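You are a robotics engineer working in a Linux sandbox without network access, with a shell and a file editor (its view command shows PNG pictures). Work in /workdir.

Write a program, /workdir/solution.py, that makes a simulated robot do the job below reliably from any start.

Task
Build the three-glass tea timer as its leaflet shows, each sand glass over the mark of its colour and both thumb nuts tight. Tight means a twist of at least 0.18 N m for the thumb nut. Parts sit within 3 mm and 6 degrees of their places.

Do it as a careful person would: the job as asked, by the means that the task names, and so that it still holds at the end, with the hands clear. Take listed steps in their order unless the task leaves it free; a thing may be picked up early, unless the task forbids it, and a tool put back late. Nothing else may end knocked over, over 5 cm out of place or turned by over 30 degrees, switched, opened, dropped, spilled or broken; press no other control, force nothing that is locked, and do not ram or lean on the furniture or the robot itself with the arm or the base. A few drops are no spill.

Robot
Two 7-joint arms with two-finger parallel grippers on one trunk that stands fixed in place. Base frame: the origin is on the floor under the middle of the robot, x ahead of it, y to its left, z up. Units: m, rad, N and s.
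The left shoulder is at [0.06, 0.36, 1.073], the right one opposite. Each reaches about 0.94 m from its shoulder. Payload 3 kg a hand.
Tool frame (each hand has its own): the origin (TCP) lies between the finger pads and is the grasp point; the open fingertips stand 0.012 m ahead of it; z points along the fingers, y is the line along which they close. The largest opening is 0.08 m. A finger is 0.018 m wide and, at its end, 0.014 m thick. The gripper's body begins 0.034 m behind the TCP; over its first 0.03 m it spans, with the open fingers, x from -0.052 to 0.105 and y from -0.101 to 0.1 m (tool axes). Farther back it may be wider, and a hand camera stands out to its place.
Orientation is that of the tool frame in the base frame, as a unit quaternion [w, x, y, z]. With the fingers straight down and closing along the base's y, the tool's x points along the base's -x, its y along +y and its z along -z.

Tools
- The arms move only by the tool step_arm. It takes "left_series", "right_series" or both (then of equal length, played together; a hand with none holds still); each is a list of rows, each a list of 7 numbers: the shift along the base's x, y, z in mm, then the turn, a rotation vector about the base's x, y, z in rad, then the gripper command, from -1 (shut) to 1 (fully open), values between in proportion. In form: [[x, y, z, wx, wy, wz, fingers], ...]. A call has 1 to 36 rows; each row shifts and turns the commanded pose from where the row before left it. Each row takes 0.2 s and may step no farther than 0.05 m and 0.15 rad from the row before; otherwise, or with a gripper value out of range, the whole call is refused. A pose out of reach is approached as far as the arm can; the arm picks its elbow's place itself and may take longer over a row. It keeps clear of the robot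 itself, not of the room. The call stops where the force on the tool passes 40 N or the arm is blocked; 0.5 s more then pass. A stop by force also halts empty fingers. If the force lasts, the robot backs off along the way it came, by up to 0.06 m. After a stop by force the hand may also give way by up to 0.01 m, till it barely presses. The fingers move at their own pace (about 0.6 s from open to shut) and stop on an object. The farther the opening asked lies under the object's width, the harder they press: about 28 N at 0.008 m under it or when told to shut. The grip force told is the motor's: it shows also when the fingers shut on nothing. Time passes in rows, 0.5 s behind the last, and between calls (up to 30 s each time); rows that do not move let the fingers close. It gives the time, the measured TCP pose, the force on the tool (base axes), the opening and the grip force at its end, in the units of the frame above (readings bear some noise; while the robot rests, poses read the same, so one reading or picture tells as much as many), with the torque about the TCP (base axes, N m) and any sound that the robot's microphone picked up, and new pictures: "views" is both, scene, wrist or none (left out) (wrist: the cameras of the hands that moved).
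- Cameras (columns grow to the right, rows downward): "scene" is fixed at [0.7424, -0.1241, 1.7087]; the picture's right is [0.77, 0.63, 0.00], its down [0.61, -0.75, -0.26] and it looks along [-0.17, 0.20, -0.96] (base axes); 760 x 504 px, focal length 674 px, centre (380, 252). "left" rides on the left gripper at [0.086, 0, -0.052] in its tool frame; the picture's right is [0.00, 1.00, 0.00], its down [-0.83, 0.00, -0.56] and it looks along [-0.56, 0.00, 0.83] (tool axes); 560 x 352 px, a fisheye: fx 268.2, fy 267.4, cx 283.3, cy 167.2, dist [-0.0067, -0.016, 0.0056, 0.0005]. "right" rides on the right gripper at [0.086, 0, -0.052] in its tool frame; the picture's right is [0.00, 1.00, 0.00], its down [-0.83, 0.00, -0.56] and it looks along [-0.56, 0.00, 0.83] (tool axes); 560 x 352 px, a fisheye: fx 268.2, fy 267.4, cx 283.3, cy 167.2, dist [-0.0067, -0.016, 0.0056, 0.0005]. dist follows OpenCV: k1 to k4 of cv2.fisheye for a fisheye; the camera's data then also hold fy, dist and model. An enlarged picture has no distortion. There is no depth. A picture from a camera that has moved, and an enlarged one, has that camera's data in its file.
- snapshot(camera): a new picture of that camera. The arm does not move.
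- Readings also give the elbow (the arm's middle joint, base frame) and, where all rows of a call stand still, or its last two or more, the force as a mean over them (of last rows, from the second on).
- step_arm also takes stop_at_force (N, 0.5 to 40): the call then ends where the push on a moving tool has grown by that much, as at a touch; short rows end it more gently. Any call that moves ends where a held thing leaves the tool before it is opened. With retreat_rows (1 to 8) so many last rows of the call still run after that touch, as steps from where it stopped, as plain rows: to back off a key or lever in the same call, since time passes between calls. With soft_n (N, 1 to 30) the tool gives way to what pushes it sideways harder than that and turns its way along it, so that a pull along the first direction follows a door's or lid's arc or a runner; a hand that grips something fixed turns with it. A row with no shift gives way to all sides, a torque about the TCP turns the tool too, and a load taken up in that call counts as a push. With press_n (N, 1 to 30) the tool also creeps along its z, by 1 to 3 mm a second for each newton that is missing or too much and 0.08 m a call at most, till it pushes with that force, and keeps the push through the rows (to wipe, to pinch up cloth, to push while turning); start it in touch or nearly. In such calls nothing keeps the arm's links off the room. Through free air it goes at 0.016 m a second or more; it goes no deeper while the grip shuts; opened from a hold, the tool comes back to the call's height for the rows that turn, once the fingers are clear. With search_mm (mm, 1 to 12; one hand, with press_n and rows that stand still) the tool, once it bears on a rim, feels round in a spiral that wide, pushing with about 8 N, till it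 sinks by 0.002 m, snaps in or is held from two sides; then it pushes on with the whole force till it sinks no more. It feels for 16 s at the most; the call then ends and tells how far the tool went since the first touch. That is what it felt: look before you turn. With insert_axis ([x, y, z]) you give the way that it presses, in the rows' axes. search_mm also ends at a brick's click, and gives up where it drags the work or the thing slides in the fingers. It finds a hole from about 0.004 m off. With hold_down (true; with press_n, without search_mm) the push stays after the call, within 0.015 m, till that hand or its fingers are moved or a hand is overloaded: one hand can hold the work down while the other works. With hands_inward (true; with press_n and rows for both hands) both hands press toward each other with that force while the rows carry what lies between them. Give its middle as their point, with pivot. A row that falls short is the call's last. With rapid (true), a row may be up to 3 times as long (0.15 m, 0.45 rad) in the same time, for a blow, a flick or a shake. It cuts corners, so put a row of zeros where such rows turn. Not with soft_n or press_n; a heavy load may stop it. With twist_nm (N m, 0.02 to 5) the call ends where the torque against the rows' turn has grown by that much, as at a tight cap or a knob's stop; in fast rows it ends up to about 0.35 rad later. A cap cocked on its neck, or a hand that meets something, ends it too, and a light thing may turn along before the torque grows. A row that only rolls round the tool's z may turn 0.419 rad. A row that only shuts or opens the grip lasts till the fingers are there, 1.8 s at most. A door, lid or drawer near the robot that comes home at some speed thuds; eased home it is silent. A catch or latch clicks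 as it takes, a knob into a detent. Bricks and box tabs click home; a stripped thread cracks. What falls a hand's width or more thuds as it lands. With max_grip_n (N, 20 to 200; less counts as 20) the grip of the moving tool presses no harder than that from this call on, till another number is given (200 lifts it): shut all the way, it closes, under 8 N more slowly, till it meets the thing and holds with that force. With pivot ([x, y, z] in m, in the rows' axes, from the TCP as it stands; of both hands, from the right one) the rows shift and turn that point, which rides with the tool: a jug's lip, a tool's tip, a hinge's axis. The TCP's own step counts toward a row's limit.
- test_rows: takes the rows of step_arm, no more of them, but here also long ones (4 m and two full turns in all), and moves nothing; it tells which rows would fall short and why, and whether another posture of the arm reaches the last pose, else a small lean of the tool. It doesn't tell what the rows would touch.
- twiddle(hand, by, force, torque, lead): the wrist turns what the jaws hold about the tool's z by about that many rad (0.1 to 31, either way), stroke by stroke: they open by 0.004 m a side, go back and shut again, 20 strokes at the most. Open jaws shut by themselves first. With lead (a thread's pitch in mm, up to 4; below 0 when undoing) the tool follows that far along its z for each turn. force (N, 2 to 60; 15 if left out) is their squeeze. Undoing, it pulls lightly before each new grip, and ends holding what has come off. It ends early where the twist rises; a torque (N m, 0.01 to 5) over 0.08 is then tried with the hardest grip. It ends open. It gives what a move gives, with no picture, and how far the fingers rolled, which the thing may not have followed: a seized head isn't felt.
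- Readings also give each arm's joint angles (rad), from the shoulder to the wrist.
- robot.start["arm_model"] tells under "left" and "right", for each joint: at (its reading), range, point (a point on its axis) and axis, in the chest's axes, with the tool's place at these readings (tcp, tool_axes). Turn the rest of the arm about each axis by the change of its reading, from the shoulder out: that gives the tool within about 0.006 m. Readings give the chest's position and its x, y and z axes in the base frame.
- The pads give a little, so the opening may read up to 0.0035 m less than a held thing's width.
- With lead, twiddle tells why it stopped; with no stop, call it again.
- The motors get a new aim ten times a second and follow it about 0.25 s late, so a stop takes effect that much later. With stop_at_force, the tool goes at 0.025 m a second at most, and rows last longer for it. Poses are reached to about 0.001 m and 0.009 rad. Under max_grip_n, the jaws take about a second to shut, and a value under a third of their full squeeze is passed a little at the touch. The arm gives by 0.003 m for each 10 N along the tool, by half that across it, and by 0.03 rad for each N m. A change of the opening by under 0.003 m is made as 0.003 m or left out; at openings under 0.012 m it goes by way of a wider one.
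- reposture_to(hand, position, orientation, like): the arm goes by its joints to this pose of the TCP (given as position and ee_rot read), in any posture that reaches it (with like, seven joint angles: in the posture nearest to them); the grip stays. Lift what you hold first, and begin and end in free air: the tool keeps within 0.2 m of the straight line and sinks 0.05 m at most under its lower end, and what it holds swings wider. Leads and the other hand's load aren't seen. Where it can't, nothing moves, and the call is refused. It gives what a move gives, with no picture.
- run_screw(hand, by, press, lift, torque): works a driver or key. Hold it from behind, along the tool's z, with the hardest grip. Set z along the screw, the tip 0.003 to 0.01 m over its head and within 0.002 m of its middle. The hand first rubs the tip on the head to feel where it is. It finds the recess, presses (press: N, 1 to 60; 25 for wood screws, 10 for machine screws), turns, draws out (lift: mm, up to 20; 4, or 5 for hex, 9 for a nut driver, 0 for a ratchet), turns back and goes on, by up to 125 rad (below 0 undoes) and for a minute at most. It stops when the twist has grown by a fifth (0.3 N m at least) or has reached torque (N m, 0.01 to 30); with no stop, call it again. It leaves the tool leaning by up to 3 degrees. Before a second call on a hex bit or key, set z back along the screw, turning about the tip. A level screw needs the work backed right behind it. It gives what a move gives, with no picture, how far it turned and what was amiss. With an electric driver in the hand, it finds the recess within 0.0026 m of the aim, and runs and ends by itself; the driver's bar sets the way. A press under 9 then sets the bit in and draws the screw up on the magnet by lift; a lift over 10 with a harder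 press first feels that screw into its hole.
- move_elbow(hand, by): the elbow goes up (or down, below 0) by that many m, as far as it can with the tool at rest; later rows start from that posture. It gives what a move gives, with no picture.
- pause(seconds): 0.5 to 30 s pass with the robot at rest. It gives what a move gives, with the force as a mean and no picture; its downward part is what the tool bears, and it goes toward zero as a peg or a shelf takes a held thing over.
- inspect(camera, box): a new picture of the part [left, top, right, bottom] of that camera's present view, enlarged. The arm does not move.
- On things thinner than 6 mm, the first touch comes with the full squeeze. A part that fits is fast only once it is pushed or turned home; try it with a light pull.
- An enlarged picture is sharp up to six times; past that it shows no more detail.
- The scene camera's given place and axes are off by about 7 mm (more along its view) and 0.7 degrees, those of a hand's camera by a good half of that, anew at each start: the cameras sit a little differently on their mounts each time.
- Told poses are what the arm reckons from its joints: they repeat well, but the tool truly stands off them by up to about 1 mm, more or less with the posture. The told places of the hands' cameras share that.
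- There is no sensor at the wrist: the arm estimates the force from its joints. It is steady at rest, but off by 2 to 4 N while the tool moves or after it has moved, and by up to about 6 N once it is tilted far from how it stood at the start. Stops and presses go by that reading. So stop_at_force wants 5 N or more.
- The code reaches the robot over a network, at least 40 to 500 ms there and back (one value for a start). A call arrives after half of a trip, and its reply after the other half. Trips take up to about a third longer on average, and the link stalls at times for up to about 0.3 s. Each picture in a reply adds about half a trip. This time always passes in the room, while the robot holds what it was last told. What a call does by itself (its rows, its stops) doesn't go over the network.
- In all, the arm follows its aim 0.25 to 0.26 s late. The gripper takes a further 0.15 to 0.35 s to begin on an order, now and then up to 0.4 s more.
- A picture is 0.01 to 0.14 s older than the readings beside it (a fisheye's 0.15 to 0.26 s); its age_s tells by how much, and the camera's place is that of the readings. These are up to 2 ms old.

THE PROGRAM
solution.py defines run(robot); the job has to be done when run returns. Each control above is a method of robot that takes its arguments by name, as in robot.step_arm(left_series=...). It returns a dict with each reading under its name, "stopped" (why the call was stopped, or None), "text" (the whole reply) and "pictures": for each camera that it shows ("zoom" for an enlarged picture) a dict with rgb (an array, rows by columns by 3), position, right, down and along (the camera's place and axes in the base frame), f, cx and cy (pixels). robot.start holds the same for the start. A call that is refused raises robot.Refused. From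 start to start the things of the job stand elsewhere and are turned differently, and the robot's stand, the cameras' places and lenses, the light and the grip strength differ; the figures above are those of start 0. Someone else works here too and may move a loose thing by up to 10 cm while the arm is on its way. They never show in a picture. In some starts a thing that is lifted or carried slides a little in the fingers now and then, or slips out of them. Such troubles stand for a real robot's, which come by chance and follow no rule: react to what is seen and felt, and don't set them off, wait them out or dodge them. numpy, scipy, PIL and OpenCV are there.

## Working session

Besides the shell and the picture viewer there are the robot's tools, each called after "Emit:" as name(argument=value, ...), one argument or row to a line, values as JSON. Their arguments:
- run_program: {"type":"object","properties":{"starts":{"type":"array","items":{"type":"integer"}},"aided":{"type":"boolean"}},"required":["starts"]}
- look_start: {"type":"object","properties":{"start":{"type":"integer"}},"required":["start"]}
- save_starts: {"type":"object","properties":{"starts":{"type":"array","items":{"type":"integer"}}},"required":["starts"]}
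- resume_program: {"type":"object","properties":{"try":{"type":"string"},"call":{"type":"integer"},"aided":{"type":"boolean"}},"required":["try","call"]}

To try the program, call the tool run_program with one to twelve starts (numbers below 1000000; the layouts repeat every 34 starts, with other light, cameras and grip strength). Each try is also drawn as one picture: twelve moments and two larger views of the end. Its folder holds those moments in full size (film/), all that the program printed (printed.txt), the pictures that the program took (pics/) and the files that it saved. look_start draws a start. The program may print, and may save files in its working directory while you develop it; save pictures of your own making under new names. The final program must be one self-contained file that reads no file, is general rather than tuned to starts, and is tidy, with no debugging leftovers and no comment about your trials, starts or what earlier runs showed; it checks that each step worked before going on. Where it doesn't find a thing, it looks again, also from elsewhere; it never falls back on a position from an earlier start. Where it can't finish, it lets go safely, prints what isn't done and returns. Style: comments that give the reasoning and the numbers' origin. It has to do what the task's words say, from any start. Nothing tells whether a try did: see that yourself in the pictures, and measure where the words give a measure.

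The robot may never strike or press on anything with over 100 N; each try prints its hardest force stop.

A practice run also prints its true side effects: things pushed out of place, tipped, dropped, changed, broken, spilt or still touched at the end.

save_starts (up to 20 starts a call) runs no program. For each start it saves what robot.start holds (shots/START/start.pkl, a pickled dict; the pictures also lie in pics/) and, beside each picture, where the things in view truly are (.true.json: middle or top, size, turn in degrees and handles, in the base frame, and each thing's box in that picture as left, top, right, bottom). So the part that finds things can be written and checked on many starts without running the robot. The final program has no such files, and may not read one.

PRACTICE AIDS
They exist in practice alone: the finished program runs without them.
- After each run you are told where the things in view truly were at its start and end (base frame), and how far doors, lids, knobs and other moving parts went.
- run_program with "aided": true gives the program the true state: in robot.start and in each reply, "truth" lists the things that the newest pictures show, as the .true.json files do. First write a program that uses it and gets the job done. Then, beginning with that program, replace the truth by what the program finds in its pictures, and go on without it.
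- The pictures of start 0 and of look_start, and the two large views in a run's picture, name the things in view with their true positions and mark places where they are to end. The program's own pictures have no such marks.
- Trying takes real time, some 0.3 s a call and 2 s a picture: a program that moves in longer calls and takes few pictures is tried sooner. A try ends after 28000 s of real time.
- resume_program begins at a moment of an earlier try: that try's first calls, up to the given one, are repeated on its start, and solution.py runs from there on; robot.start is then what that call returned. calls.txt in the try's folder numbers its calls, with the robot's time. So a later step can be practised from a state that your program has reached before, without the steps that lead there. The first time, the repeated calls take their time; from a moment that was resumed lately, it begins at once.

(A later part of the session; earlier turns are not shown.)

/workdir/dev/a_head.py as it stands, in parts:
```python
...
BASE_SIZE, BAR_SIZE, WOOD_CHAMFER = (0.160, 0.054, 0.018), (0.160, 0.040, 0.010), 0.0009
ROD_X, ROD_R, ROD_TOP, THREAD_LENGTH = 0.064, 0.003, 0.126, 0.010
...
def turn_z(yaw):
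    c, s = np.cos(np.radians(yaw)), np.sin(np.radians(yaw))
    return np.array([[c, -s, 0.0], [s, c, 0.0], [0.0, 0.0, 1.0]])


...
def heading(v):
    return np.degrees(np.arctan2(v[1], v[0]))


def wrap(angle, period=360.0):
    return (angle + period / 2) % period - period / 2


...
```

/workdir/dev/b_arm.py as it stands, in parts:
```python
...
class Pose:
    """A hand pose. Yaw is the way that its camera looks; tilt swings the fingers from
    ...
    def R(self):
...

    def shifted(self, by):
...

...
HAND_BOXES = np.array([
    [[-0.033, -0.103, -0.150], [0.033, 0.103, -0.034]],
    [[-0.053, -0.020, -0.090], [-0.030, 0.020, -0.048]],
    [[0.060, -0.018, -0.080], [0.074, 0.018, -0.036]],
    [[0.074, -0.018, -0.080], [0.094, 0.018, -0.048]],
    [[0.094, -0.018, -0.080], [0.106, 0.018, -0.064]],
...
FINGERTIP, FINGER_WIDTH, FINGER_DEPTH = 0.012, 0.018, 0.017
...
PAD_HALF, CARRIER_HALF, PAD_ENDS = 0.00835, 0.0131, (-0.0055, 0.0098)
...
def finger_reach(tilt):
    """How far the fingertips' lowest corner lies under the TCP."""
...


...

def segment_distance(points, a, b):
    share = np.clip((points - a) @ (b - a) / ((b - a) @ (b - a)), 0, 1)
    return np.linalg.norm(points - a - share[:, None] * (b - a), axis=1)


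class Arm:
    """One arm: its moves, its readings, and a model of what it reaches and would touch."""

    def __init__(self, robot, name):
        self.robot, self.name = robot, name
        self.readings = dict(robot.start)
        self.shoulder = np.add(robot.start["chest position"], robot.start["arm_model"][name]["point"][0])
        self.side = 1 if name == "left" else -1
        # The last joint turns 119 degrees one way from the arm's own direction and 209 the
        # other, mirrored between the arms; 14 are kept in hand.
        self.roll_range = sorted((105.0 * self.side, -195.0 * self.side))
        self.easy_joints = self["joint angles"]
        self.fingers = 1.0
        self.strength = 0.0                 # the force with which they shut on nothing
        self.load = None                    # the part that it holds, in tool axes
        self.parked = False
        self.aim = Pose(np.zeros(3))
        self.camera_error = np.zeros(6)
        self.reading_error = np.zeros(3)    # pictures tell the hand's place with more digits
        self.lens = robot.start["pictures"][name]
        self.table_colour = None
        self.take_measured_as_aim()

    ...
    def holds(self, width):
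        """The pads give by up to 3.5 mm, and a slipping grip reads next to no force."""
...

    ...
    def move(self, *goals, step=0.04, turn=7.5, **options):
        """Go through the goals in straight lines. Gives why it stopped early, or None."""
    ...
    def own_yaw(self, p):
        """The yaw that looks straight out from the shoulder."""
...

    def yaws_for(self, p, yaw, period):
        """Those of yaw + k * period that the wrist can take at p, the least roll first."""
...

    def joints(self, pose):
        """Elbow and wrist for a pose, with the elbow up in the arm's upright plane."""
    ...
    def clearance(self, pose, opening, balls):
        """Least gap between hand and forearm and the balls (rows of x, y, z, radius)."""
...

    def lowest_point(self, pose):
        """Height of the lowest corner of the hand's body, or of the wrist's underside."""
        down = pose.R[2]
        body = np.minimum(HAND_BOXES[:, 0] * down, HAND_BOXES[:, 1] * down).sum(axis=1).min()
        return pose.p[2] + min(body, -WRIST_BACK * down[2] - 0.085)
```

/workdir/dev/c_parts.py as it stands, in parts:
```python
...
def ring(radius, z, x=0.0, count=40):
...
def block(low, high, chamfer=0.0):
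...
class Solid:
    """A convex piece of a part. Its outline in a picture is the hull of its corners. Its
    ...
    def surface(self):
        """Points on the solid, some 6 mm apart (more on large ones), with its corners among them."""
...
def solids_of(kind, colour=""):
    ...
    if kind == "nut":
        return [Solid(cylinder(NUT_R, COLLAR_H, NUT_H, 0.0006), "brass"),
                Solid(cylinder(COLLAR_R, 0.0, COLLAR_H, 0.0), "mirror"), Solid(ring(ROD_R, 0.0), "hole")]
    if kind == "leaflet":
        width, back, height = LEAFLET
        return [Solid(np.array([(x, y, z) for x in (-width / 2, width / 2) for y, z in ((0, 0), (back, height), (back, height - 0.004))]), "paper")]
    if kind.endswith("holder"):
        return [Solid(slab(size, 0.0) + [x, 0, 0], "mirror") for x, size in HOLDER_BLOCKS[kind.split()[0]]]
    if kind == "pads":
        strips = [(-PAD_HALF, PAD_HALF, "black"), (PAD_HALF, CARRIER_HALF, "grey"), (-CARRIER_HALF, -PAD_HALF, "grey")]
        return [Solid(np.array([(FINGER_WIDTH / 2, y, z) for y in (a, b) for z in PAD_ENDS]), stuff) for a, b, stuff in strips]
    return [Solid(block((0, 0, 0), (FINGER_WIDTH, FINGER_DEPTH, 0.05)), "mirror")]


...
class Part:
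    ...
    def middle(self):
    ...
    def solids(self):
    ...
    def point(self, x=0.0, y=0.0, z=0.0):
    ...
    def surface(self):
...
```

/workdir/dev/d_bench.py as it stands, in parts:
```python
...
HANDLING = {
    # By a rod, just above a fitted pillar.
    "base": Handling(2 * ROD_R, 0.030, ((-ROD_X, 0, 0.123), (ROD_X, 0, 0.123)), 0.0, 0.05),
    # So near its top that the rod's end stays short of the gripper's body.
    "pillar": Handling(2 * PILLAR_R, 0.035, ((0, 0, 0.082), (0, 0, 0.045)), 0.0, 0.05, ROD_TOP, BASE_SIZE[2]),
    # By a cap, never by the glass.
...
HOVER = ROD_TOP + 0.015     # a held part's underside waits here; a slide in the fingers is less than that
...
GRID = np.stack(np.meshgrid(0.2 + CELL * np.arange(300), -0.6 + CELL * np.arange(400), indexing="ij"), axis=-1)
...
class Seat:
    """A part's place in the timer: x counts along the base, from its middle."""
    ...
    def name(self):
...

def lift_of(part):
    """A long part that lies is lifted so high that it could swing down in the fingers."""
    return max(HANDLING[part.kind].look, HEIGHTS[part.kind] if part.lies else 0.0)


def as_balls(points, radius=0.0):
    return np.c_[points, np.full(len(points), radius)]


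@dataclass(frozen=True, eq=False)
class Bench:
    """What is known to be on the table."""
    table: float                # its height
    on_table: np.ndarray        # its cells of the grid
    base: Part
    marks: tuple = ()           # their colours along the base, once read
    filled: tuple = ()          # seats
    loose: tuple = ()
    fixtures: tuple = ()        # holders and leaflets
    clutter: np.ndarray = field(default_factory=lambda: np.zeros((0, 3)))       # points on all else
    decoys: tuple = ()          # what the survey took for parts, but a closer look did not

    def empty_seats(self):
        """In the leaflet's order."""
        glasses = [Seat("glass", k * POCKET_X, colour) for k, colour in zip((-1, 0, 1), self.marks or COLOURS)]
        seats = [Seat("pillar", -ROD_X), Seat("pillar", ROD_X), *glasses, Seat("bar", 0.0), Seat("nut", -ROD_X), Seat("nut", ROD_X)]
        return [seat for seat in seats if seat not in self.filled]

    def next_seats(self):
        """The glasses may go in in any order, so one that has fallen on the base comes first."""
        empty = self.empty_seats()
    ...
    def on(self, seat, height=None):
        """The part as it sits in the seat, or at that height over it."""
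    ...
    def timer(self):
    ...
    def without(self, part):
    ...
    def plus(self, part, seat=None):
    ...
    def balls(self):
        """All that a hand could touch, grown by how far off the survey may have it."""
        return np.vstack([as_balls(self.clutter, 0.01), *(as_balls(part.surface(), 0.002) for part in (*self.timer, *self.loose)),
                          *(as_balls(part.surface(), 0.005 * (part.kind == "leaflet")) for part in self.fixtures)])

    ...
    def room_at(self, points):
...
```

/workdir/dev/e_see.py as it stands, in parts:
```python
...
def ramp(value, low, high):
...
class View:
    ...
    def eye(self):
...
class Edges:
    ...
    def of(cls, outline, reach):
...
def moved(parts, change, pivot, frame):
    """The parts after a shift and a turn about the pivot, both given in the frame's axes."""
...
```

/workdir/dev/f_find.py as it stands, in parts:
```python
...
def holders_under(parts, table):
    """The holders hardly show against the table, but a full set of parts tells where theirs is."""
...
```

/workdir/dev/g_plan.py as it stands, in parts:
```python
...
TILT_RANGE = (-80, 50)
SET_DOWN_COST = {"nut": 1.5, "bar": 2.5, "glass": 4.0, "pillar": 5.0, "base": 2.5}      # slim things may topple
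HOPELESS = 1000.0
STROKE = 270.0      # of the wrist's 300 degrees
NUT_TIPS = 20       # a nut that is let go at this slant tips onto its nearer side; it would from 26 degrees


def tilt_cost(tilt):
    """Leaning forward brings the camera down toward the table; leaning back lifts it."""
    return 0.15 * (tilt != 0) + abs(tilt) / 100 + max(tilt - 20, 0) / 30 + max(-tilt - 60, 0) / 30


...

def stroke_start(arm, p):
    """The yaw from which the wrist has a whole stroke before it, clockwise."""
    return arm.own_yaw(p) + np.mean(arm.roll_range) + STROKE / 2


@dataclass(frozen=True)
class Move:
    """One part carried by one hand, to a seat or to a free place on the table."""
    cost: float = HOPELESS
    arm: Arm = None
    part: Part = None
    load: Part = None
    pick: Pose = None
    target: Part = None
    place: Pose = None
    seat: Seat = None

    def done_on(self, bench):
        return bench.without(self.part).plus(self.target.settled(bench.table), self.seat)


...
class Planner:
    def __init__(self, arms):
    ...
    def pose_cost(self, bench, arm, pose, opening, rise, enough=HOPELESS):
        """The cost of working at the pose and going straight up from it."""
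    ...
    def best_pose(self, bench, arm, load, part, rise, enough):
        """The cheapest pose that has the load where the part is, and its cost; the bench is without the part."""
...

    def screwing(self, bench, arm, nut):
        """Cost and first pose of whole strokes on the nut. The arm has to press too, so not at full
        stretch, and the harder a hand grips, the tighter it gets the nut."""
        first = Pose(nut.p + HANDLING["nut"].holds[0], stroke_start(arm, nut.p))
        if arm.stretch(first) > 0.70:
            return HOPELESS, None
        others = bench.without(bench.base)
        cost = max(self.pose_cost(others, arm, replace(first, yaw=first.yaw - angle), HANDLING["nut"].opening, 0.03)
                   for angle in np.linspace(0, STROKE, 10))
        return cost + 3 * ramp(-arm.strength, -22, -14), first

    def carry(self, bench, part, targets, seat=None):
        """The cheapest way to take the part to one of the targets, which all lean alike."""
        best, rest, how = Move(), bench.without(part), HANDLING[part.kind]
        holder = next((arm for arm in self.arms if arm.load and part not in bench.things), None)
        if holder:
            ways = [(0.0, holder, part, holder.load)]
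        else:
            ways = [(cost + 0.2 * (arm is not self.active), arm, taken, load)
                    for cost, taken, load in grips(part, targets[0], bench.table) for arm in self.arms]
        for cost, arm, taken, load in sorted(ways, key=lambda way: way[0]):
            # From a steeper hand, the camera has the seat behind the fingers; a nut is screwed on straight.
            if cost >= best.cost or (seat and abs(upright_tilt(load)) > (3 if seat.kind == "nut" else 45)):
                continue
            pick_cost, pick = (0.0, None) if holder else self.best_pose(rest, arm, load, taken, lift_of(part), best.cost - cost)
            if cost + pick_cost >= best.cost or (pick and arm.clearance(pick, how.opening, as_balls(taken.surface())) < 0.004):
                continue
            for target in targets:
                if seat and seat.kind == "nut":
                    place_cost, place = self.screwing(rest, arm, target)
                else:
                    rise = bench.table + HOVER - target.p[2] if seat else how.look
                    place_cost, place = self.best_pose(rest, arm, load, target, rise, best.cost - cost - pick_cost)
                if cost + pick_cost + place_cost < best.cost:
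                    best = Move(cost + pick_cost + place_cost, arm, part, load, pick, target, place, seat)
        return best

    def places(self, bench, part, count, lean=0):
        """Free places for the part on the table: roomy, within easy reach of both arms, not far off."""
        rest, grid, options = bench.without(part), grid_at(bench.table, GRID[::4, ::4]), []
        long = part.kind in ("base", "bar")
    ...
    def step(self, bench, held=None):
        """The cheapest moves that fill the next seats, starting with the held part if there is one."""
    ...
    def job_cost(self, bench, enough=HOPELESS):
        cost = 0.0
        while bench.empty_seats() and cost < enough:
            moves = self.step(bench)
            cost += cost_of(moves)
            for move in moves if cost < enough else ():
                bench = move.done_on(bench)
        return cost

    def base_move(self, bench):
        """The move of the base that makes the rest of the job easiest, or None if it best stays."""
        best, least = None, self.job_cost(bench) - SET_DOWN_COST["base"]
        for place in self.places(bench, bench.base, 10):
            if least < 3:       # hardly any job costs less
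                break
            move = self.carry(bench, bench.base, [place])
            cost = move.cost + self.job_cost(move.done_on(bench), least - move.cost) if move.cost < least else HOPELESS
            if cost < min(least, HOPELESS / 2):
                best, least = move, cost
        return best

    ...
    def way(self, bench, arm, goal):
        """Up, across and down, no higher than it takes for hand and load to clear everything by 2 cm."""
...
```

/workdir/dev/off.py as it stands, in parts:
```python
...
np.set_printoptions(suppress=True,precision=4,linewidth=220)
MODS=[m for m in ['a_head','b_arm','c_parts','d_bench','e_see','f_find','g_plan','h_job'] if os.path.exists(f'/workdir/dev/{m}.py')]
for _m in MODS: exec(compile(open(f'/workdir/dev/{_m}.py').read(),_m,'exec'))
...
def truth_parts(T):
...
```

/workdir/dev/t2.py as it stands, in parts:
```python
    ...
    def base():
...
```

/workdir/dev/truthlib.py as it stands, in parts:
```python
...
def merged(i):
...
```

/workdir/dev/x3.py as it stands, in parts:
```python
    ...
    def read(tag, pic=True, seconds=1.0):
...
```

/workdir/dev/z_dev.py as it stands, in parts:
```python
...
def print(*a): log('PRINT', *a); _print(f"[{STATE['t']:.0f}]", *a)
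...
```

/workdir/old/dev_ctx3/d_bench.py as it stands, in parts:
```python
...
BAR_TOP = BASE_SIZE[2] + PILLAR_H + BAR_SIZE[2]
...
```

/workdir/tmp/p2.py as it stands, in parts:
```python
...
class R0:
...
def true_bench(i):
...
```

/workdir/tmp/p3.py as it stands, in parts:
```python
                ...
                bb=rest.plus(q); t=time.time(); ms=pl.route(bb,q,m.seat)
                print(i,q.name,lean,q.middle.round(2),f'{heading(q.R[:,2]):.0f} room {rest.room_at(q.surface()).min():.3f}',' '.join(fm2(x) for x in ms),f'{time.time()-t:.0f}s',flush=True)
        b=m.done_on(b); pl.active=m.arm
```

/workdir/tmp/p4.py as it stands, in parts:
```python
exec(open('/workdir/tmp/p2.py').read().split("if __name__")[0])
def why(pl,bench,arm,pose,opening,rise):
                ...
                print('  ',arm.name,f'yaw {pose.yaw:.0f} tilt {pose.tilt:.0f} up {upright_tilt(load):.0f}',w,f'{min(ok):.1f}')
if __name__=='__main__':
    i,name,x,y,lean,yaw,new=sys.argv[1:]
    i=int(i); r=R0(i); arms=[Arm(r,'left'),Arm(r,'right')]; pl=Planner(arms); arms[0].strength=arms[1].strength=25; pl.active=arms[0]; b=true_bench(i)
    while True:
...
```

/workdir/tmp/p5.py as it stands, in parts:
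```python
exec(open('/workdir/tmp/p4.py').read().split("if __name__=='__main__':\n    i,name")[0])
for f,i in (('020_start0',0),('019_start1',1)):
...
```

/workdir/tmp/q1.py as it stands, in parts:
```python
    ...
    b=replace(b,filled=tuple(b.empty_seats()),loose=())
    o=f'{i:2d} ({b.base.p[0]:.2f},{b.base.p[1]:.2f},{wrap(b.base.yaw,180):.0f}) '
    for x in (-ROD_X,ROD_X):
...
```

```bash
cd /workdir; python3 - <<'EOF'
import re
def sub(f, a, b, n=1):
    s=open(f).read(); assert s.count(a)>=1, (f,a); assert n!=1 or s.count(a)==1, (f,a,s.count(a)); open(f,'w').write(s.replace(a,b))
A='dev/b_arm.py'
sub(A,'''    def __init__(self, robot, name):
        self.robot, self.name = robot, name
        self.readings = dict(robot.start)
''','''    def __init__(self, robot, name, readings):
        self.robot, self.name = robot, name
        self.readings = readings            # shared: each reply tells of both arms
''')
sub(A,'''        self.parked = False
''','''        self.waits = False                  # where it is, while the other one works
''')
sub(A,'''    def lowest_point(self, pose):''','''    def balls(self, pose):
        """The same shape as balls, for the other arm to keep clear of."""
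        elbow, wrist = self.joints(pose)
        hand = pose.p + np.vstack([solid.surface[::3] for solid in solids_of("hand")]) @ pose.R.T
        behind = pose.p - np.outer(np.linspace(0.16, 0.26, 4), pose.R[:, 2])
        return np.vstack([as_balls(hand, 0.004), as_balls(behind, 0.052), as_balls(np.linspace(wrist, elbow, 9), 0.085)])

    def lowest_point(self, pose):''')
sub(A,'''def segment_distance(''','''def as_balls(points, radius=0.0):
    return np.c_[points, np.full(len(points), radius)]


def segment_distance(''')
sub('dev/d_bench.py','''def as_balls(points, radius=0.0):
    return np.c_[points, np.full(len(points), radius)]


''','')
sub('dev/c_parts.py','''    if kind == "pads":''','''    if kind == "hand":
        return [Solid(block(*box), "mirror") for box in HAND_BOXES]
    if kind == "pads":''')
D='dev/d_bench.py'
sub(D,'''    decoys: tuple = ()          # what the survey took for parts, but a closer look did not
''','''    decoys: tuple = ()          # what the survey took for parts, but a closer look did not
    helper: np.ndarray = field(default_factory=lambda: np.zeros((0, 4)))        # balls: an arm that steadies the timer
''')
sub(D,'''        return np.vstack([as_balls(self.clutter, 0.01), *(as_balls(part.surface(), 0.002) for part in (*self.timer, *self.loose)),
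''','''        return np.vstack([self.helper, as_balls(self.clutter, 0.01),
                          *(as_balls(part.surface(), 0.002) for part in (*self.timer, *self.loose)),
''')
sub(D,'''        seats = [Seat("pillar", -ROD_X), Seat("pillar", ROD_X), *glasses, Seat("bar", 0.0), Seat("nut", -ROD_X), Seat("nut", ROD_X)]
''','''        seats = [Seat("pillar", -ROD_X), Seat("pillar", ROD_X), *glasses, Seat("bar", 0.0), *NUT_SEATS]
''')
sub(D,'''def lift_of(part):''','''NUT_SEATS = Seat("nut", -ROD_X), Seat("nut", ROD_X)


def lift_of(part):''')
G='dev/g_plan.py'
sub(G,'''STROKE = 270.0      # of the wrist's 300 degrees
''','''LEAST_STROKE = 105  # of the wrist's 300 degrees; the six turns of a nut would take too long with less
''')
sub(G,'''def stroke_start(arm, p):
    """The yaw from which the wrist has a whole stroke before it, clockwise."""
    return arm.own_yaw(p) + np.mean(arm.roll_range) + STROKE / 2


''','''def swing_of(base, seat):
    """The way that the timer's far end goes when it turns along with that nut, clockwise."""
    return np.sign(seat.x) * base.R[:, 1]


def stop_pose(base, seat, yaw, tilt):
    """Shut fingertips, as low as the bar's underside, 3 mm short of the side of its far end."""
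    swing, pose = swing_of(base, seat), Pose(base.point(-1.1 * seat.x, 0, BAR_TOP - BAR_SIZE[2] + finger_reach(tilt)), yaw, tilt)
    fingers = np.abs(swing @ pose.R) @ [FINGER_WIDTH / 2, CARRIER_HALF, FINGERTIP]
    return pose.shifted(swing * (BAR_SIZE[1] / 2 + 0.003 + fingers))


@dataclass(frozen=True)
class Screwing:
    """How a hand turns a nut: its first pose and the length of its strokes. To tighten the nut,
    the other hand helps: it stands where the timer would turn to, as a stop."""
    cost: float = HOPELESS
    arm: Arm = None
    first: Pose = None
    stroke: float = 0.0
    helper: Arm = None
    stop: Pose = None


''')
sub(G,'''    seat: Seat = None

    def done_on''','''    seat: Seat = None
    stroke: float = 0.0     # for a nut

    def done_on''')
s=open(G).read()
a=s.index('    def screwing(self'); b=s.index('    def carry(self')
s=s[:a]+'''    def screwing(self, bench, arm, nut):
        """The best run of yaws for strokes on the nut; the bench is without the timer."""
        grasp, best = nut.p + HANDLING["nut"].holds[0], Screwing()
        poses = [Pose(grasp, arm.own_yaw(grasp) + roll) for roll in np.arange(arm.roll_range[1] - 15, arm.roll_range[0], -15)]
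        costs = [self.pose_cost(bench, arm, pose, HANDLING["nut"].opening, 0.03) for pose in poses]
        for first, last in itertools.combinations(range(len(poses)), 2):
            stroke = 15 * (last - first)
            cost = max(costs[first:last + 1]) + 150 / stroke - 0.5
            if stroke >= LEAST_STROKE and cost < best.cost:
                best = Screwing(cost, arm, poses[first], stroke)
        return best

    def tightening(self, bench, seat):
        """The best way for both hands to tighten the nut. The helper reaches in from beyond the timer's
        far end, leaning away from the other hand. The harder a hand grips, the tighter it gets the nut."""
        best, rest, nut = Screwing(), bench.without(bench.base), bench.on(seat)
        outward = heading(bench.base.p - nut.p)
        for arm, helper in itertools.permutations(self.arms):
            alone = self.screwing(rest, arm, nut).cost
            weakness = 3 * ramp(-arm.strength, -22, -14)
            for tilt, aside in itertools.product((45, -45, -60, 30), (0, -30, 30)):
                for yaw in helper.yaws_for(nut.p, outward + 180 * (tilt > 0) + aside, 360)[:1]:
                    stop, cost = stop_pose(bench.base, seat, yaw, tilt), weakness + abs(aside) / 100
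                    if cost + alone < best.cost:
                        cost += self.pose_cost(rest, helper, stop, 0.0, 0.05)
                    if cost + alone < best.cost:
                        balls = helper.balls(stop)
                        plan = self.screwing(replace(rest, helper=balls + [0, 0, 0, 0.008]), arm, nut)
                        if cost + plan.cost < best.cost and arm.clearance(ready_pose(arm), 0.0, balls) > 0.02:
                            best = replace(plan, cost=cost + plan.cost, helper=helper, stop=stop)
        return best

    def slide(self, bench, seat):
        """The arm and poses that slide the timer by its bar to where the nut can be tightened, and the
        base there; or None. The shortest slide that will do is taken."""
        rest, shares = bench.without(bench.base), np.linspace(0, 1, 9)
        shifts = np.linspace(-0.16, 0.16, 9)
        for x, y, turn in sorted(itertools.product(shifts, shifts, range(-90, 91, 30)), key=lambda c: np.hypot(*c[:2]) + abs(c[2]) / 900):
            bases = [moved([bench.base], share * np.r_[x, y, 0, 0, 0, np.radians(turn)], bench.base.p, np.eye(3))[0] for share in shares]
            room = [rest.room_at(base.surface()).min() for base in bases]
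            if min(room) < min(room[0], 0.008) or room[-1] < 0.004 or self.tightening(bench.plus(bases[-1]), seat).cost > 5:
                continue
            for arm in self.arms:
                for yaw in arm.yaws_for(bench.base.p, bench.base.yaw, 180):
                    poses = [Pose(base.point(z=BAR_TOP - BAR_SIZE[2] / 2), yaw + share * turn) for base, share in zip(bases, shares)]
                    if all(self.pose_cost(rest, arm, pose, HANDLING["bar"].opening, 0.05) < HOPELESS for pose in poses) and (
                            arm.roll_range[0] < poses[-1].yaw - arm.own_yaw(poses[-1].p) < arm.roll_range[1]):
                        return arm, poses, bases[-1]
        return None

'''+s[b:]
open(G,'w').write(s)
sub(G,'''                if seat and seat.kind == "nut":
                    place_cost, place = self.screwing(rest, arm, target)
                else:
                    rise = bench.table + HOVER - target.p[2] if seat else how.look
                    place_cost, place = self.best_pose(rest, arm, load, target, rise, best.cost - cost - pick_cost)
                if cost + pick_cost + place_cost < best.cost:
                    best = Move(cost + pick_cost + place_cost, arm, part, load, pick, target, place, seat)
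''','''                if seat in NUT_SEATS:
                    start = self.screwing(rest.without(rest.base), arm, target)
                    place_cost, place, stroke = start.cost, start.first, start.stroke
                else:
                    rise, stroke = bench.table + HOVER - target.p[2] if seat else how.look, 0.0
                    place_cost, place = self.best_pose(rest, arm, load, target, rise, best.cost - cost - pick_cost)
                if cost + pick_cost + place_cost < best.cost:
                    best = Move(cost + pick_cost + place_cost, arm, part, load, pick, target, place, seat, stroke)
''')
sub(G,'''def tilt_cost(tilt):''','''def ready_pose(arm):
    """High over the table, before its own shoulder."""
    return Pose(np.array([0.56, 0.22 * arm.side, 1.15]))


def tilt_cost(tilt):''')
sub('tmp/p2.py',"arms=[Arm(r,'left'),Arm(r,'right')]","arms=[Arm(r,h,dict(r.start)) for h in ('left','right')]")
for f in ('tmp/p3.py','tmp/p4.py'): sub(f,"arms=[Arm(r,'left'),Arm(r,'right')]","arms=[Arm(r,h,dict(r.start)) for h in ('left','right')]")
EOF
cat > tmp/q2.py <<'EOF'
exec(open('/workdir/tmp/p2.py').read().split("if __name__")[0])
def ft(p,b,seat): return 'X' if p.arm is None else f"{p.arm.name[0]}:{p.cost:.1f} w{p.stroke} t{p.stop.tilt} d{wrap(p.stop.yaw-heading(b.base.p-b.on(seat).p),180):.0f}"
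if __name__=='__main__':
  for i in map(int,sys.argv[1:]) if len(sys.argv)>1 else range(34):
    r=R0(i); arms=[Arm(r,h,dict(r.start)) for h in ('left','right')]; pl=Planner(arms); arms[0].strength=arms[1].strength=25; pl.active=arms[0]; b=true_bench(i); t=time.time()
    b=replace(b,filled=tuple(b.empty_seats()),loose=())
    o=f'{i:2d} ({b.base.p[0]:.2f},{b.base.p[1]:.2f},{wrap(b.base.yaw,180):.0f}) '
    for seat in sorted(NUT_SEATS,key=lambda s:pl.tightening(b,s).cost):
        p=pl.tightening(b,seat); o+=' | '+ft(p,b,seat)
        if p.arm is None:
            s=pl.slide(b,seat)
            if s: o+=f' slide {s[0].name[0]} {(s[2].p-b.base.p)[:2]} {wrap(s[2].yaw-b.base.yaw):.0f} '; b=b.plus(s[2]); o+=ft(pl.tightening(b,seat),b,seat)
            else: o+=' NOSLIDE'
    print(o,f'{time.time()-t:.0f}s',flush=True)
EOF
OMP_NUM_THREADS=1 python3 tmp/q2.py
```

```text
 0 (0.62,0.02,-87)  | r:0.3 w270 t45 d0 | l:0.3 w255 t45 d0 0s
 1 (0.78,0.17,-2)  | X slide l [-0.04  0.  ] 0 l:0.5 w270 t-60 d0 | X slide l [0. 0.] -60 l:0.8 w195 t45 d-30 1s
 2 (0.62,-0.05,-44)  | l:0.3 w270 t-60 d0 | r:1.5 w105 t30 d-30 1s
 3 (0.44,0.15,3)  | l:0.6 w180 t-60 d0 | l:1.0 w150 t-60 d-30 1s
 4 (0.67,0.05,-32)  | l:0.6 w255 t45 d-30 | r:1.5 w105 t30 d-30 1s
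 5 (0.62,0.10,-77)  | r:0.4 w270 t45 d-0 | l:0.4 w195 t45 d0 0s
 6 (0.61,0.14,15)  | l:0.7 w225 t45 d-30 | X slide l [0. 0.] -30 l:1.5 w105 t30 d-30 1s
 7 (0.61,0.11,-14)  | l:0.4 w270 t-60 d-0 | l:1.4 w195 t45 d-30 1s
 8 (0.56,0.07,70)  | r:0.3 w270 t45 d0 | X slide l [0. 0.] 30 l:0.4 w195 t45 d0 1s
 9 (0.64,0.11,-9)  | l:0.5 w270 t-60 d-0 | X slide l [0. 0.] -30 l:0.8 w195 t45 d-30 1s
10 (0.62,0.01,-74)  | l:0.3 w270 t45 d0 | r:0.6 w270 t45 d-30 1s
11 (0.64,0.08,26)  | X slide l [0. 0.] -30 l:0.4 w270 t45 d0 | X slide l [0. 0.] -30 l:0.7 w210 t45 d-30 1s
12 (0.79,-0.01,-81)  | r:1.1 w270 t45 d0 | X NOSLIDE 3s
13 (0.64,0.00,-68)  | l:0.3 w270 t45 d0 | r:0.6 w270 t45 d-30 1s
14 (0.73,0.10,-30)  | X slide l [0. 0.] -30 l:0.6 w240 t45 d-30 | X slide l [ 0.   -0.04] 0 r:2.6 w105 t30 d-0 1s
15 (0.78,0.16,2)  | X slide l [-0.04  0.04] -60 l:0.9 w180 t45 d-30 | X slide l [0. 0.] 60 l:0.5 w270 t-60 d0 2s
16 (0.41,0.19,2)  | l:0.8 w150 t-60 d0 | X slide l [0.08 0.  ] 0 l:1.0 w150 t45 d-30 2s
17 (0.61,0.03,-7)  | l:1.0 w270 t45 d0 | l:1.1 w270 t45 d-30 1s
18 (0.64,0.04,12)  | l:0.7 w270 t-60 d-30 | X slide l [0. 0.] -30 l:0.7 w255 t45 d-30 1s
19 (0.67,0.09,58)  | r:0.4 w270 t45 d0 | X slide l [0. 0.] 30 l:0.4 w225 t45 d0 1s
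20 (0.63,-0.05,-81)  | l:0.3 w270 t45 d0 | r:0.4 w240 t45 d0 0s
21 (0.71,0.07,-1)  | X slide l [-0.04  0.04] 0 l:0.8 w270 t45 d-0 | X slide l [0. 0.] -30 l:0.7 w210 t45 d-30 2s
22 (0.77,0.07,12)  | X slide l [-0.04  0.  ] 0 l:1.6 w270 t-60 d-30 | X slide l [0. 0.] -60 l:0.6 w270 t45 d-30 1s
23 (0.37,0.10,12)  | r:0.3 w270 t-60 d-0 | l:0.8 w180 t-60 d-30 1s
24 (0.65,-0.02,-5)  | X slide l [0. 0.] 30 r:0.4 w270 t-60 d0 | X slide l [0. 0.] 30 r:0.6 w270 t45 d-0 1s
25 (0.51,0.05,89)  | r:0.4 w270 t45 d0 | X slide l [0. 0.] 30 l:0.5 w195 t45 d0 1s
26 (0.70,0.11,-88)  | l:0.4 w225 t45 d0 | r:0.4 w270 t45 d-0 0s
27 (0.53,0.06,-67)  | l:0.5 w195 t45 d0 | X slide l [0. 0.] -30 r:3.4 w105 t30 d-30 0s
28 (0.77,0.13,89)  | l:0.3 w270 t45 d0 | X slide l [-0.04  0.  ] 0 r:1.0 w270 t45 d0 0s
29 (0.62,0.07,-89)  | r:0.3 w270 t45 d0 | l:0.4 w210 t45 d0 0s
30 (0.61,0.06,-77)  | l:0.4 w225 t45 d0 | X slide l [0. 0.] -30 r:1.5 w105 t30 d-30 0s
31 (0.61,0.07,-39)  | l:0.5 w210 t45 d0 | r:1.8 w105 t30 d-30 1s
32 (0.64,0.07,-53)  | l:0.4 w225 t-60 d0 | r:0.6 w270 t45 d-30 1s
33 (0.79,0.08,-23)  | X slide l [-0.08  0.  ] 30 l:4.8 w270 t-60 d-30 | X slide l [-0.04  0.  ] -30 l:1.6 w225 t45 d-30 1s
```

```bash
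cd /workdir; cat > tmp/ed.py <<'EOF'
def sub(f, a, b, n=1):
    f='/workdir/'+f
    s=open(f).read(); assert s.count(a)>=1, (f,a); assert n!=1 or s.count(a)==1, (f,a,s.count(a)); open(f,'w').write(s.replace(a,b))
def between(f, a, b, new):
    f='/workdir/'+f
    s=open(f).read(); i=s.index(a); j=s.index(b,i); open(f,'w').write(s[:i]+new+s[j:])
A,B,C,D,E,F,G,H,Z=[f'dev/{m}.py' for m in ['a_head','b_arm','c_parts','d_bench','e_see','f_find','g_plan','h_job','z_dev']]
EOF
python3 - <<'EOF'
exec(open('/workdir/tmp/ed.py').read())
between(G,'    def tightening(self','    def carry(self','''    def steadied(self, bench, seat, enough=HOPELESS):
        """The best way for both hands to tighten the nut where it is. The helper reaches in from beyond the
        timer's far end, leaning away from the other hand. The harder a hand grips, the tighter it gets the nut."""
        best, rest, nut = Screwing(), bench.without(bench.base), bench.on(seat)
        outward = heading(bench.base.p - nut.p)
        for arm, helper in itertools.permutations(self.arms):
            weakness = 3 * max(ramp(helper.strength, 14, 22) - ramp(arm.strength, 14, 22), 0)
            alone = self.screwing(rest, arm, nut).cost if weakness < enough else HOPELESS
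            for tilt, aside in itertools.product((45, -45, -60, 30), (0, -30, 30)):
                for yaw in helper.yaws_for(nut.p, outward + 180 * (tilt > 0) + aside, 360)[:1]:
                    stop, cost = stop_pose(bench.base, seat, yaw, tilt), weakness + abs(aside) / 100
                    if cost + alone < enough:
                        cost += self.pose_cost(rest, helper, stop, 0.0, 0.05)
                    if cost + alone < enough:
                        balls = helper.balls(stop)
                        plan = self.screwing(replace(rest, helper=balls), arm, nut)
                        if cost + plan.cost < enough and arm.clearance(ready_pose(arm), 0.0, balls) > 0.01:
                            enough = cost + plan.cost
                            best = replace(plan, cost=enough, helper=helper, stop=stop)
        return best

    def sliding(self, bench, shift, turn):
        """Cost, arm and poses to slide the timer so far by its bar, and the base in the end."""
        best, rest, shares = (HOPELESS, None, None), bench.without(bench.base), np.linspace(0, 1, 13)
        bases = [replace(bench.base, p=bench.base.p + share * shift, R=turn_z(share * turn) @ bench.base.R) for share in shares]
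        rim = bench.base.solids[0].surface
        room = rest.room_at(np.array([base.p + rim @ base.R.T for base in bases])).min(axis=1)
        for arm in self.arms if room.min() >= min(room[0], 0.008) and room[-1] > 0.004 else ():
            for yaw in arm.yaws_for(bench.base.p, bench.base.yaw, 180):
                poses = [Pose(base.point(z=BAR_TOP - BAR_SIZE[2] / 2), yaw + share * turn) for base, share in zip(bases, shares)]
                if arm.roll_range[0] < poses[-1].yaw - arm.own_yaw(poses[-1].p) < arm.roll_range[1]:
                    cost = max(self.pose_cost(rest, arm, pose, HANDLING["bar"].opening, 0.05) for pose in poses)
                    best = min(best, (cost, arm, poses), key=lambda way: way[0])
        return *best, bases[-1]

    def tightening(self, bench, seat):
        """The best way to tighten the nut, if need be after a slide of the timer."""
        best, steps = self.steadied(bench, seat), np.linspace(-0.16, 0.16, 9)
        slides = [(1 + 6 * np.hypot(x, y) + abs(turn) / 200, np.array([x, y, 0]), turn)
                  for x, y, turn in itertools.product(steps, steps, range(-180, 181, 30))]
        for effort, shift, turn in sorted(slides, key=lambda slide: slide[0]):
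            if effort + 0.3 < best.cost:        # hardly any tightening costs less than that
                cost, arm, poses, base = self.sliding(bench, shift, turn)
                if effort + cost < best.cost:
                    plan = self.steadied(bench.plus(base), seat, best.cost - effort - cost)
                    if plan.arm:
                        best = replace(plan, cost=effort + cost + plan.cost, slide=(arm, poses, base))
        return best

''')
sub(G,'''    stop: Pose = None

''','''    stop: Pose = None
    slide: tuple = ()       # what has to come first, if anything: arm, poses, and the base after them

''')
sub(G,'''                bench = move.done_on(bench)
        return cost
''','''                bench = move.done_on(bench)
        for seat in NUT_SEATS:
            cost += self.tightening(bench, seat).cost if cost < enough else 0.0
        return cost
''')
sub(G,'"base": 2.5}','"base": 3.5}')
sub(G,'if least < 3:       # hardly any job costs less','if least < 4:       # hardly any job costs less')
sub(B,'''        """The same shape as balls, for the other arm to keep clear of."""''','''        """The same shape as balls, for the other arm to keep clear of, with 12 mm to spare round the hand."""''')
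sub(B,'as_balls(hand, 0.004), as_balls(behind, 0.052), as_balls(np.linspace(wrist, elbow, 9), 0.085)','as_balls(hand, 0.012), as_balls(behind, 0.06), as_balls(np.linspace(wrist, elbow, 9), 0.093)')
EOF
cat > tmp/p2.py <<'EOF'
exec(open('/workdir/dev/off.py').read())
sys.path.insert(0,'/workdir/dev'); from truthlib import merged
import time
class R0:
    def __init__(s,i): s.start=pickle.load(open(f'/workdir/shots/{i}/start.pkl','rb'))
def true_bench(i):
    T=merged(i); P=truth_parts(T); base=[p for p in P if p.kind=='base'][0]; loose=[p for p in P if p is not base]
    fx=list(holders_under(loose,0.73)); cl=[]
    on=np.zeros(GRID.shape[:2],np.uint8)
    for t in T:
        if t['name']=='leaflet':
            R=turn_z(t['yaw']); fx.append(Part('leaflet',np.array([*t['centre'][:2],0.73])-R[:,1]*0.193/2,R))
        if 'bottle' in t['name']: cl+=[ring(0.02,z)[::4]+[*t['centre'][:2],0] for z in np.linspace(.75,.855,5)]
    xs=[p.p[0] for p in P]; ys=[p.p[1] for p in P]
    if i in (12,26,28): on[(GRID[...,0]>0.52)&(GRID[...,0]<0.88)]=1
    else: on[(GRID[...,0]>min(xs)-0.03)&(GRID[...,1]>min(ys)-0.03)&(GRID[...,1]<0.4)]=1
    return Bench(0.73,on,base,loose=tuple(loose),fixtures=tuple(fx),clutter=np.vstack(cl) if cl else np.zeros((0,3)))
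def setup(i,sl=25,sr=25):
    r=R0(i); arms=[Arm(r,h,dict(r.start)) for h in ('left','right')]; pl=Planner(arms); arms[0].strength,arms[1].strength=sl,sr; pl.active=arms[0]
    return pl,true_bench(i)
def fm(m): return 'X' if m.arm is None else f"{m.arm.name[0]}{m.part.kind[:2]}{'' if m.seat else '>'}"+(f"/{m.place.tilt:.0f}" if m.place.tilt else '')+(f'@{m.load.middle[0]*1000:.0f}' if m.part.kind=='bar' and abs(m.load.middle[0])>0.015 else '')+(f":{m.cost:.1f}" if m.cost>0.7 else '')
def ft(p,b): return 'X' if p.arm is None else (f"[{p.slide[0].name[0]} {1000*(p.slide[2].p-b.base.p)[0]:.0f},{1000*(p.slide[2].p-b.base.p)[1]:.0f},{p.slide[1][-1].yaw-p.slide[1][0].yaw:.0f}]" if p.slide else '')+f"{p.arm.name[0]}:{p.cost:.1f}w{p.stroke}t{p.stop.tilt}"
if __name__=='__main__':
  for i in map(int,sys.argv[3:]) if len(sys.argv)>3 else range(34):
    pl,b=setup(i,*map(float,sys.argv[1:3])); t=time.time()
    m=pl.base_move(b); t1=time.time()-t; o=f'{i:2d} {t1:.0f}s '
    if m: o+=fm(m)+f'({m.target.p[0]:.2f},{m.target.p[1]:.2f},{m.target.yaw:.0f}) '; b=m.done_on(b)
    while b.empty_seats():
        m=pl.step(b)[0]; o+=fm(m)+' '
        if m.arm is None: break
        b=m.done_on(b); pl.active=m.arm
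    todo=list(NUT_SEATS); t=time.time()
    while todo:
        p,seat=min(((pl.tightening(b,s),s) for s in todo),key=lambda x:x[0].cost); todo.remove(seat); o+='| '+ft(p,b)+' '
        if p.slide: b=b.plus(p.slide[2])
    print(o,f'{time.time()-t:.0f}s',flush=True)
EOF
export OMP_NUM_THREADS=1; (python3 tmp/p2.py 25 25 $(seq 0 16) > tmp/o1.txt 2>&1 & python3 tmp/p2.py 25 25 $(seq 17 33) > tmp/o2.txt 2>&1; wait); cat tmp/o1.txt tmp/o2.txt
```

```text
Still running in the background as job /tmp/bash_jobs.1000/af5768c58780 (pid 7154).
```

```bash
cd /workdir; cat tmp/o1.txt tmp/o2.txt
```

```text
 0 2s lpi lpi/12 lgl lgl lgl lba lnu lnu | r:0.3w270t45 | l:0.3w255t45  0s
 1 10s lba>(0.64,0.10,90) lpi lpi/12:0.8 lgl lgl lgl lba lnu lnu | l:0.4w210t45 | r:0.4w270t45  0s
 2 6s lpi lpi lgl lgl lgl lba lnu lnu>/-12:2.2 lnu | l:0.3w270t-60 | r:1.5w105t30  1s
 3 2s lpi lpi/12:0.7 lgl lgl lgl lba/-12@23:1.5 lnu rnu | l:0.6w180t-60 | l:1.0w150t-60  1s
 4 3s rpi/20:1.1 rpi/-38:1.5 rgl rgl rgl rba rnu rnu | l:0.6w255t45 | r:1.5w105t30  1s
 5 5s lpi lpi/12 lgl lgl lgl lba lnu>/12:2.3 rnu:1.0 rnu | r:0.4w270t45 | l:0.4w195t45  0s
 6 84s lpi lpi/20:0.9 lgl lgl lgl lba lnu rnu>/-33:3.1 lnu | l:0.7w225t45 | [r 0,0,30]r:1.5w270t45  2s
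 7 2s lpi lpi/20:1.1 lgl lgl lgl lba lnu lnu | l:0.4w270t-60 | l:1.4w195t45  1s
 8 6s lpi lpi/12 lgl lgl lgl lba lnu rnu:2.9 | r:0.3w270t45 | [r 0,0,30]l:1.6w195t45  3s
 9 6s lpi lpi lgl lgl lgl lba lnu rnu>/20:2.7 rnu | l:0.5w270t-60 | [r 0,0,60]r:1.7w270t45  3s
10 1s rpi rpi rgl rgl rgl rba rnu lnu | l:0.3w270t45 | r:0.6w270t45  0s
11 51s lba>(0.61,0.04,90) lpi rpi rgl rgl rgl rba/-20@22:1.7 rnu lnu>/20:3.7 lnu | l:0.4w240t45 | r:0.4w270t45  0s
12 59s lba>(0.57,-0.07,90) lpi lpi lgl lgl lgl lba rnu>/12:2.5 rnu rnu | l:0.3w270t45 | r:0.4w195t45  0s
13 2s rpi rpi/20:0.8 rgl rgl rgl rba rnu:0.9 lnu | l:0.3w270t45 | r:0.6w270t45  1s
14 62s lba>(0.66,0.01,90) rpi rpi/12 rgl rgl rgl rba rnu rnu>/-38:4.5 rnu | r:0.3w270t45 | l:0.3w270t45  0s
15 24s lba>(0.52,0.10,30) lpi lpi lgl lgl lgl lba rnu:2.2 rnu | r:0.3w270t-60 | r:0.3w270t-60  0s
16 43s lba>(0.52,0.19,150) lpi/12:0.9 lpi/-33:1.2 lgl lgl lgl lba@-25:0.9 lnu:0.7 lnu | l:0.5w195t-60 | l:0.7w150t45  1s
17 51s lpi rpi rgl rgl rgl rba rnu>/-38:3.9 lnu lnu | l:1.0w270t45 | l:1.1w270t45  0s
18 3s lpi/12 lpi/-38:1.5 lgl lgl lgl lba rnu:1.1 lnu | l:0.7w270t-60 | [r 0,0,60]r:1.7w270t45  3s
19 34s lba>(0.58,0.00,0) rpi rpi/20:1.0 rgl rgl rgl rba lnu>/-33:3.2 rnu rnu | l:0.7w270t-60 | l:0.7w270t45  1s
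20 11s rpi rpi/20:0.9 rgl rgl rgl rba rnu:0.8 rnu>/20:2.5 rnu | l:0.3w270t45 | r:0.4w240t45  0s
21 44s lpi/20:1.3 lpi/-44:3.2 lgl lgl lgl lba rnu rnu>/12:2.1 lnu | [l 0,0,-60]l:1.7w255t45 | r:1.4w105t30  5s
22 87s lba>(0.73,0.05,120) rpi/-28:1.5 rpi/-44:2.6 lgl lgl lgl lba lnu rnu:0.9 | l:0.5w270t45 | [l 0,-40,-30]r:1.8w270t45  5s
23 74s lpi lpi/12:0.7 lgl lgl lgl lba/-44@45:3.3 rnu rnu>/-28:2.6 rnu | r:0.3w270t-60 | l:0.8w180t-60  0s
24 7s lpi lpi/12 lgl X | [r 0,0,30]r:1.6w270t-60 | [r 0,0,60]r:1.6w270t45  3s
25 2s lpi lpi/12:0.9 lgl lgl lgl lba lnu rnu | r:0.4w270t45 | [l 0,0,30]l:1.7w195t45  3s
26 7s lpi lpi lgl lgl lgl lba lnu>/20:2.4 lnu lnu | l:0.4w225t45 | r:0.4w270t45  0s
27 4s rpi rpi rgl rgl rgl rba rnu rnu | l:0.5w195t45 | [r 0,0,-60]r:1.8w270t45  5s
28 2s lpi lpi lgl lgl lgl lba rnu>:1.9 lnu lnu | l:0.3w270t45 | [l -40,-40,0]r:1.7w270t45  1s
29 2s lpi/12 lpi/-38:1.3 lgl lgl lgl lba lnu rnu | r:0.3w270t45 | l:0.4w210t45  0s
30 3s lpi/12:0.7 rpi/20:1.2 rgl rgl rgl rba rnu lnu | l:0.4w225t45 | [r 0,0,-60]r:1.8w270t45  4s
31 48s rpi rpi/12 rgl rgl rgl rba rnu>/28:5.4 rnu rnu | l:0.5w210t45 | [l 0,40,30]l:1.8w270t-60  9s
32 2s rpi/20:1.1 lpi/-44:2.8 lgl lgl lgl lba lnu lnu | l:0.4w225t-60 | r:0.6w270t45  1s
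```

```bash
cd /workdir; sleep 30; tail -1 tmp/o2.txt; cat > tmp/q3.py <<'EOF'
exec(open('/workdir/tmp/p2.py').read().split("if __name__")[0])
pl,b=setup(int(sys.argv[1]))
print(b.base.p,b.base.yaw,[(p.name,p.p.round(2)) for p in b.loose],[(p.name,p.p.round(2),round(p.yaw)) for p in b.fixtures])
for place in pl.places(b,b.base,10):
    m=pl.carry(b,b.base,[place]); o=f'{place.p} {place.yaw:.0f} {m.cost:.1f} '
    if m.arm:
        c=m.done_on(b)
        while c.empty_seats():
            m=pl.step(c)[0]; o+=fm(m)+' '
            if m.arm is None: break
            c=m.done_on(c)
    print(o,flush=True)
EOF
OMP_NUM_THREADS=1 python3 tmp/q3.py 24
```

```text
33 103s lba>(0.63,0.10,150) lpi rpi rgl rgl rgl rba rnu rnu | l:0.7w210t45 | [l 0,0,30]l:1.5w270t45  1s
[ 0.65  -0.017  0.73 ] 175.0 [('green glass', array([ 0.45, -0.09,  0.74])), ('red glass', array([ 0.39, -0.09,  0.74])), ('pillar', array([0.74, 0.07, 0.74])), ('pillar', array([0.81, 0.09, 0.74])), ('bar', array([0.33, 0.03, 0.75])), ('nut', array([0.57, 0.14, 0.73])), ('nut', array([0.64, 0.18, 0.73]))] [('pillar holder', array([0.78, 0.08, 0.73]), 21), ('bar holder', array([0.33, 0.03, 0.73]), 6), ('leaflet', array([0.55, 0.23, 0.73]), 4)]
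[0.608 0.    0.73 ] 150 0.1 lpi lpi/12:0.7 lgl X 
[ 0.608 -0.036  0.73 ] 0 0.1 lpi lpi/12 lgl X 
[0.572 0.    0.73 ] 0 0.1 lpi lpi/12 lgl X 
[0.56  0.024 0.73 ] 150 0.1 lpi lpi/12:0.7 lgl X 
[0.572 0.024 0.73 ] 30 0.1 lpi lpi/12 lgl X 
[0.512 0.06  0.73 ] 120 0.1 lpi lpi/12 lgl X 
[0.536 0.012 0.73 ] 120 0.1 lpi lpi/12:0.7 lgl X 
[0.596 0.012 0.73 ] 60 0.0 lpi lpi/12 lgl X 
[0.488 0.06  0.73 ] 90 0.1 lpi lpi/12 lgl X 
[0.656 0.012 0.73 ] 120 0.1 lpi lpi/12 lgl X 
```

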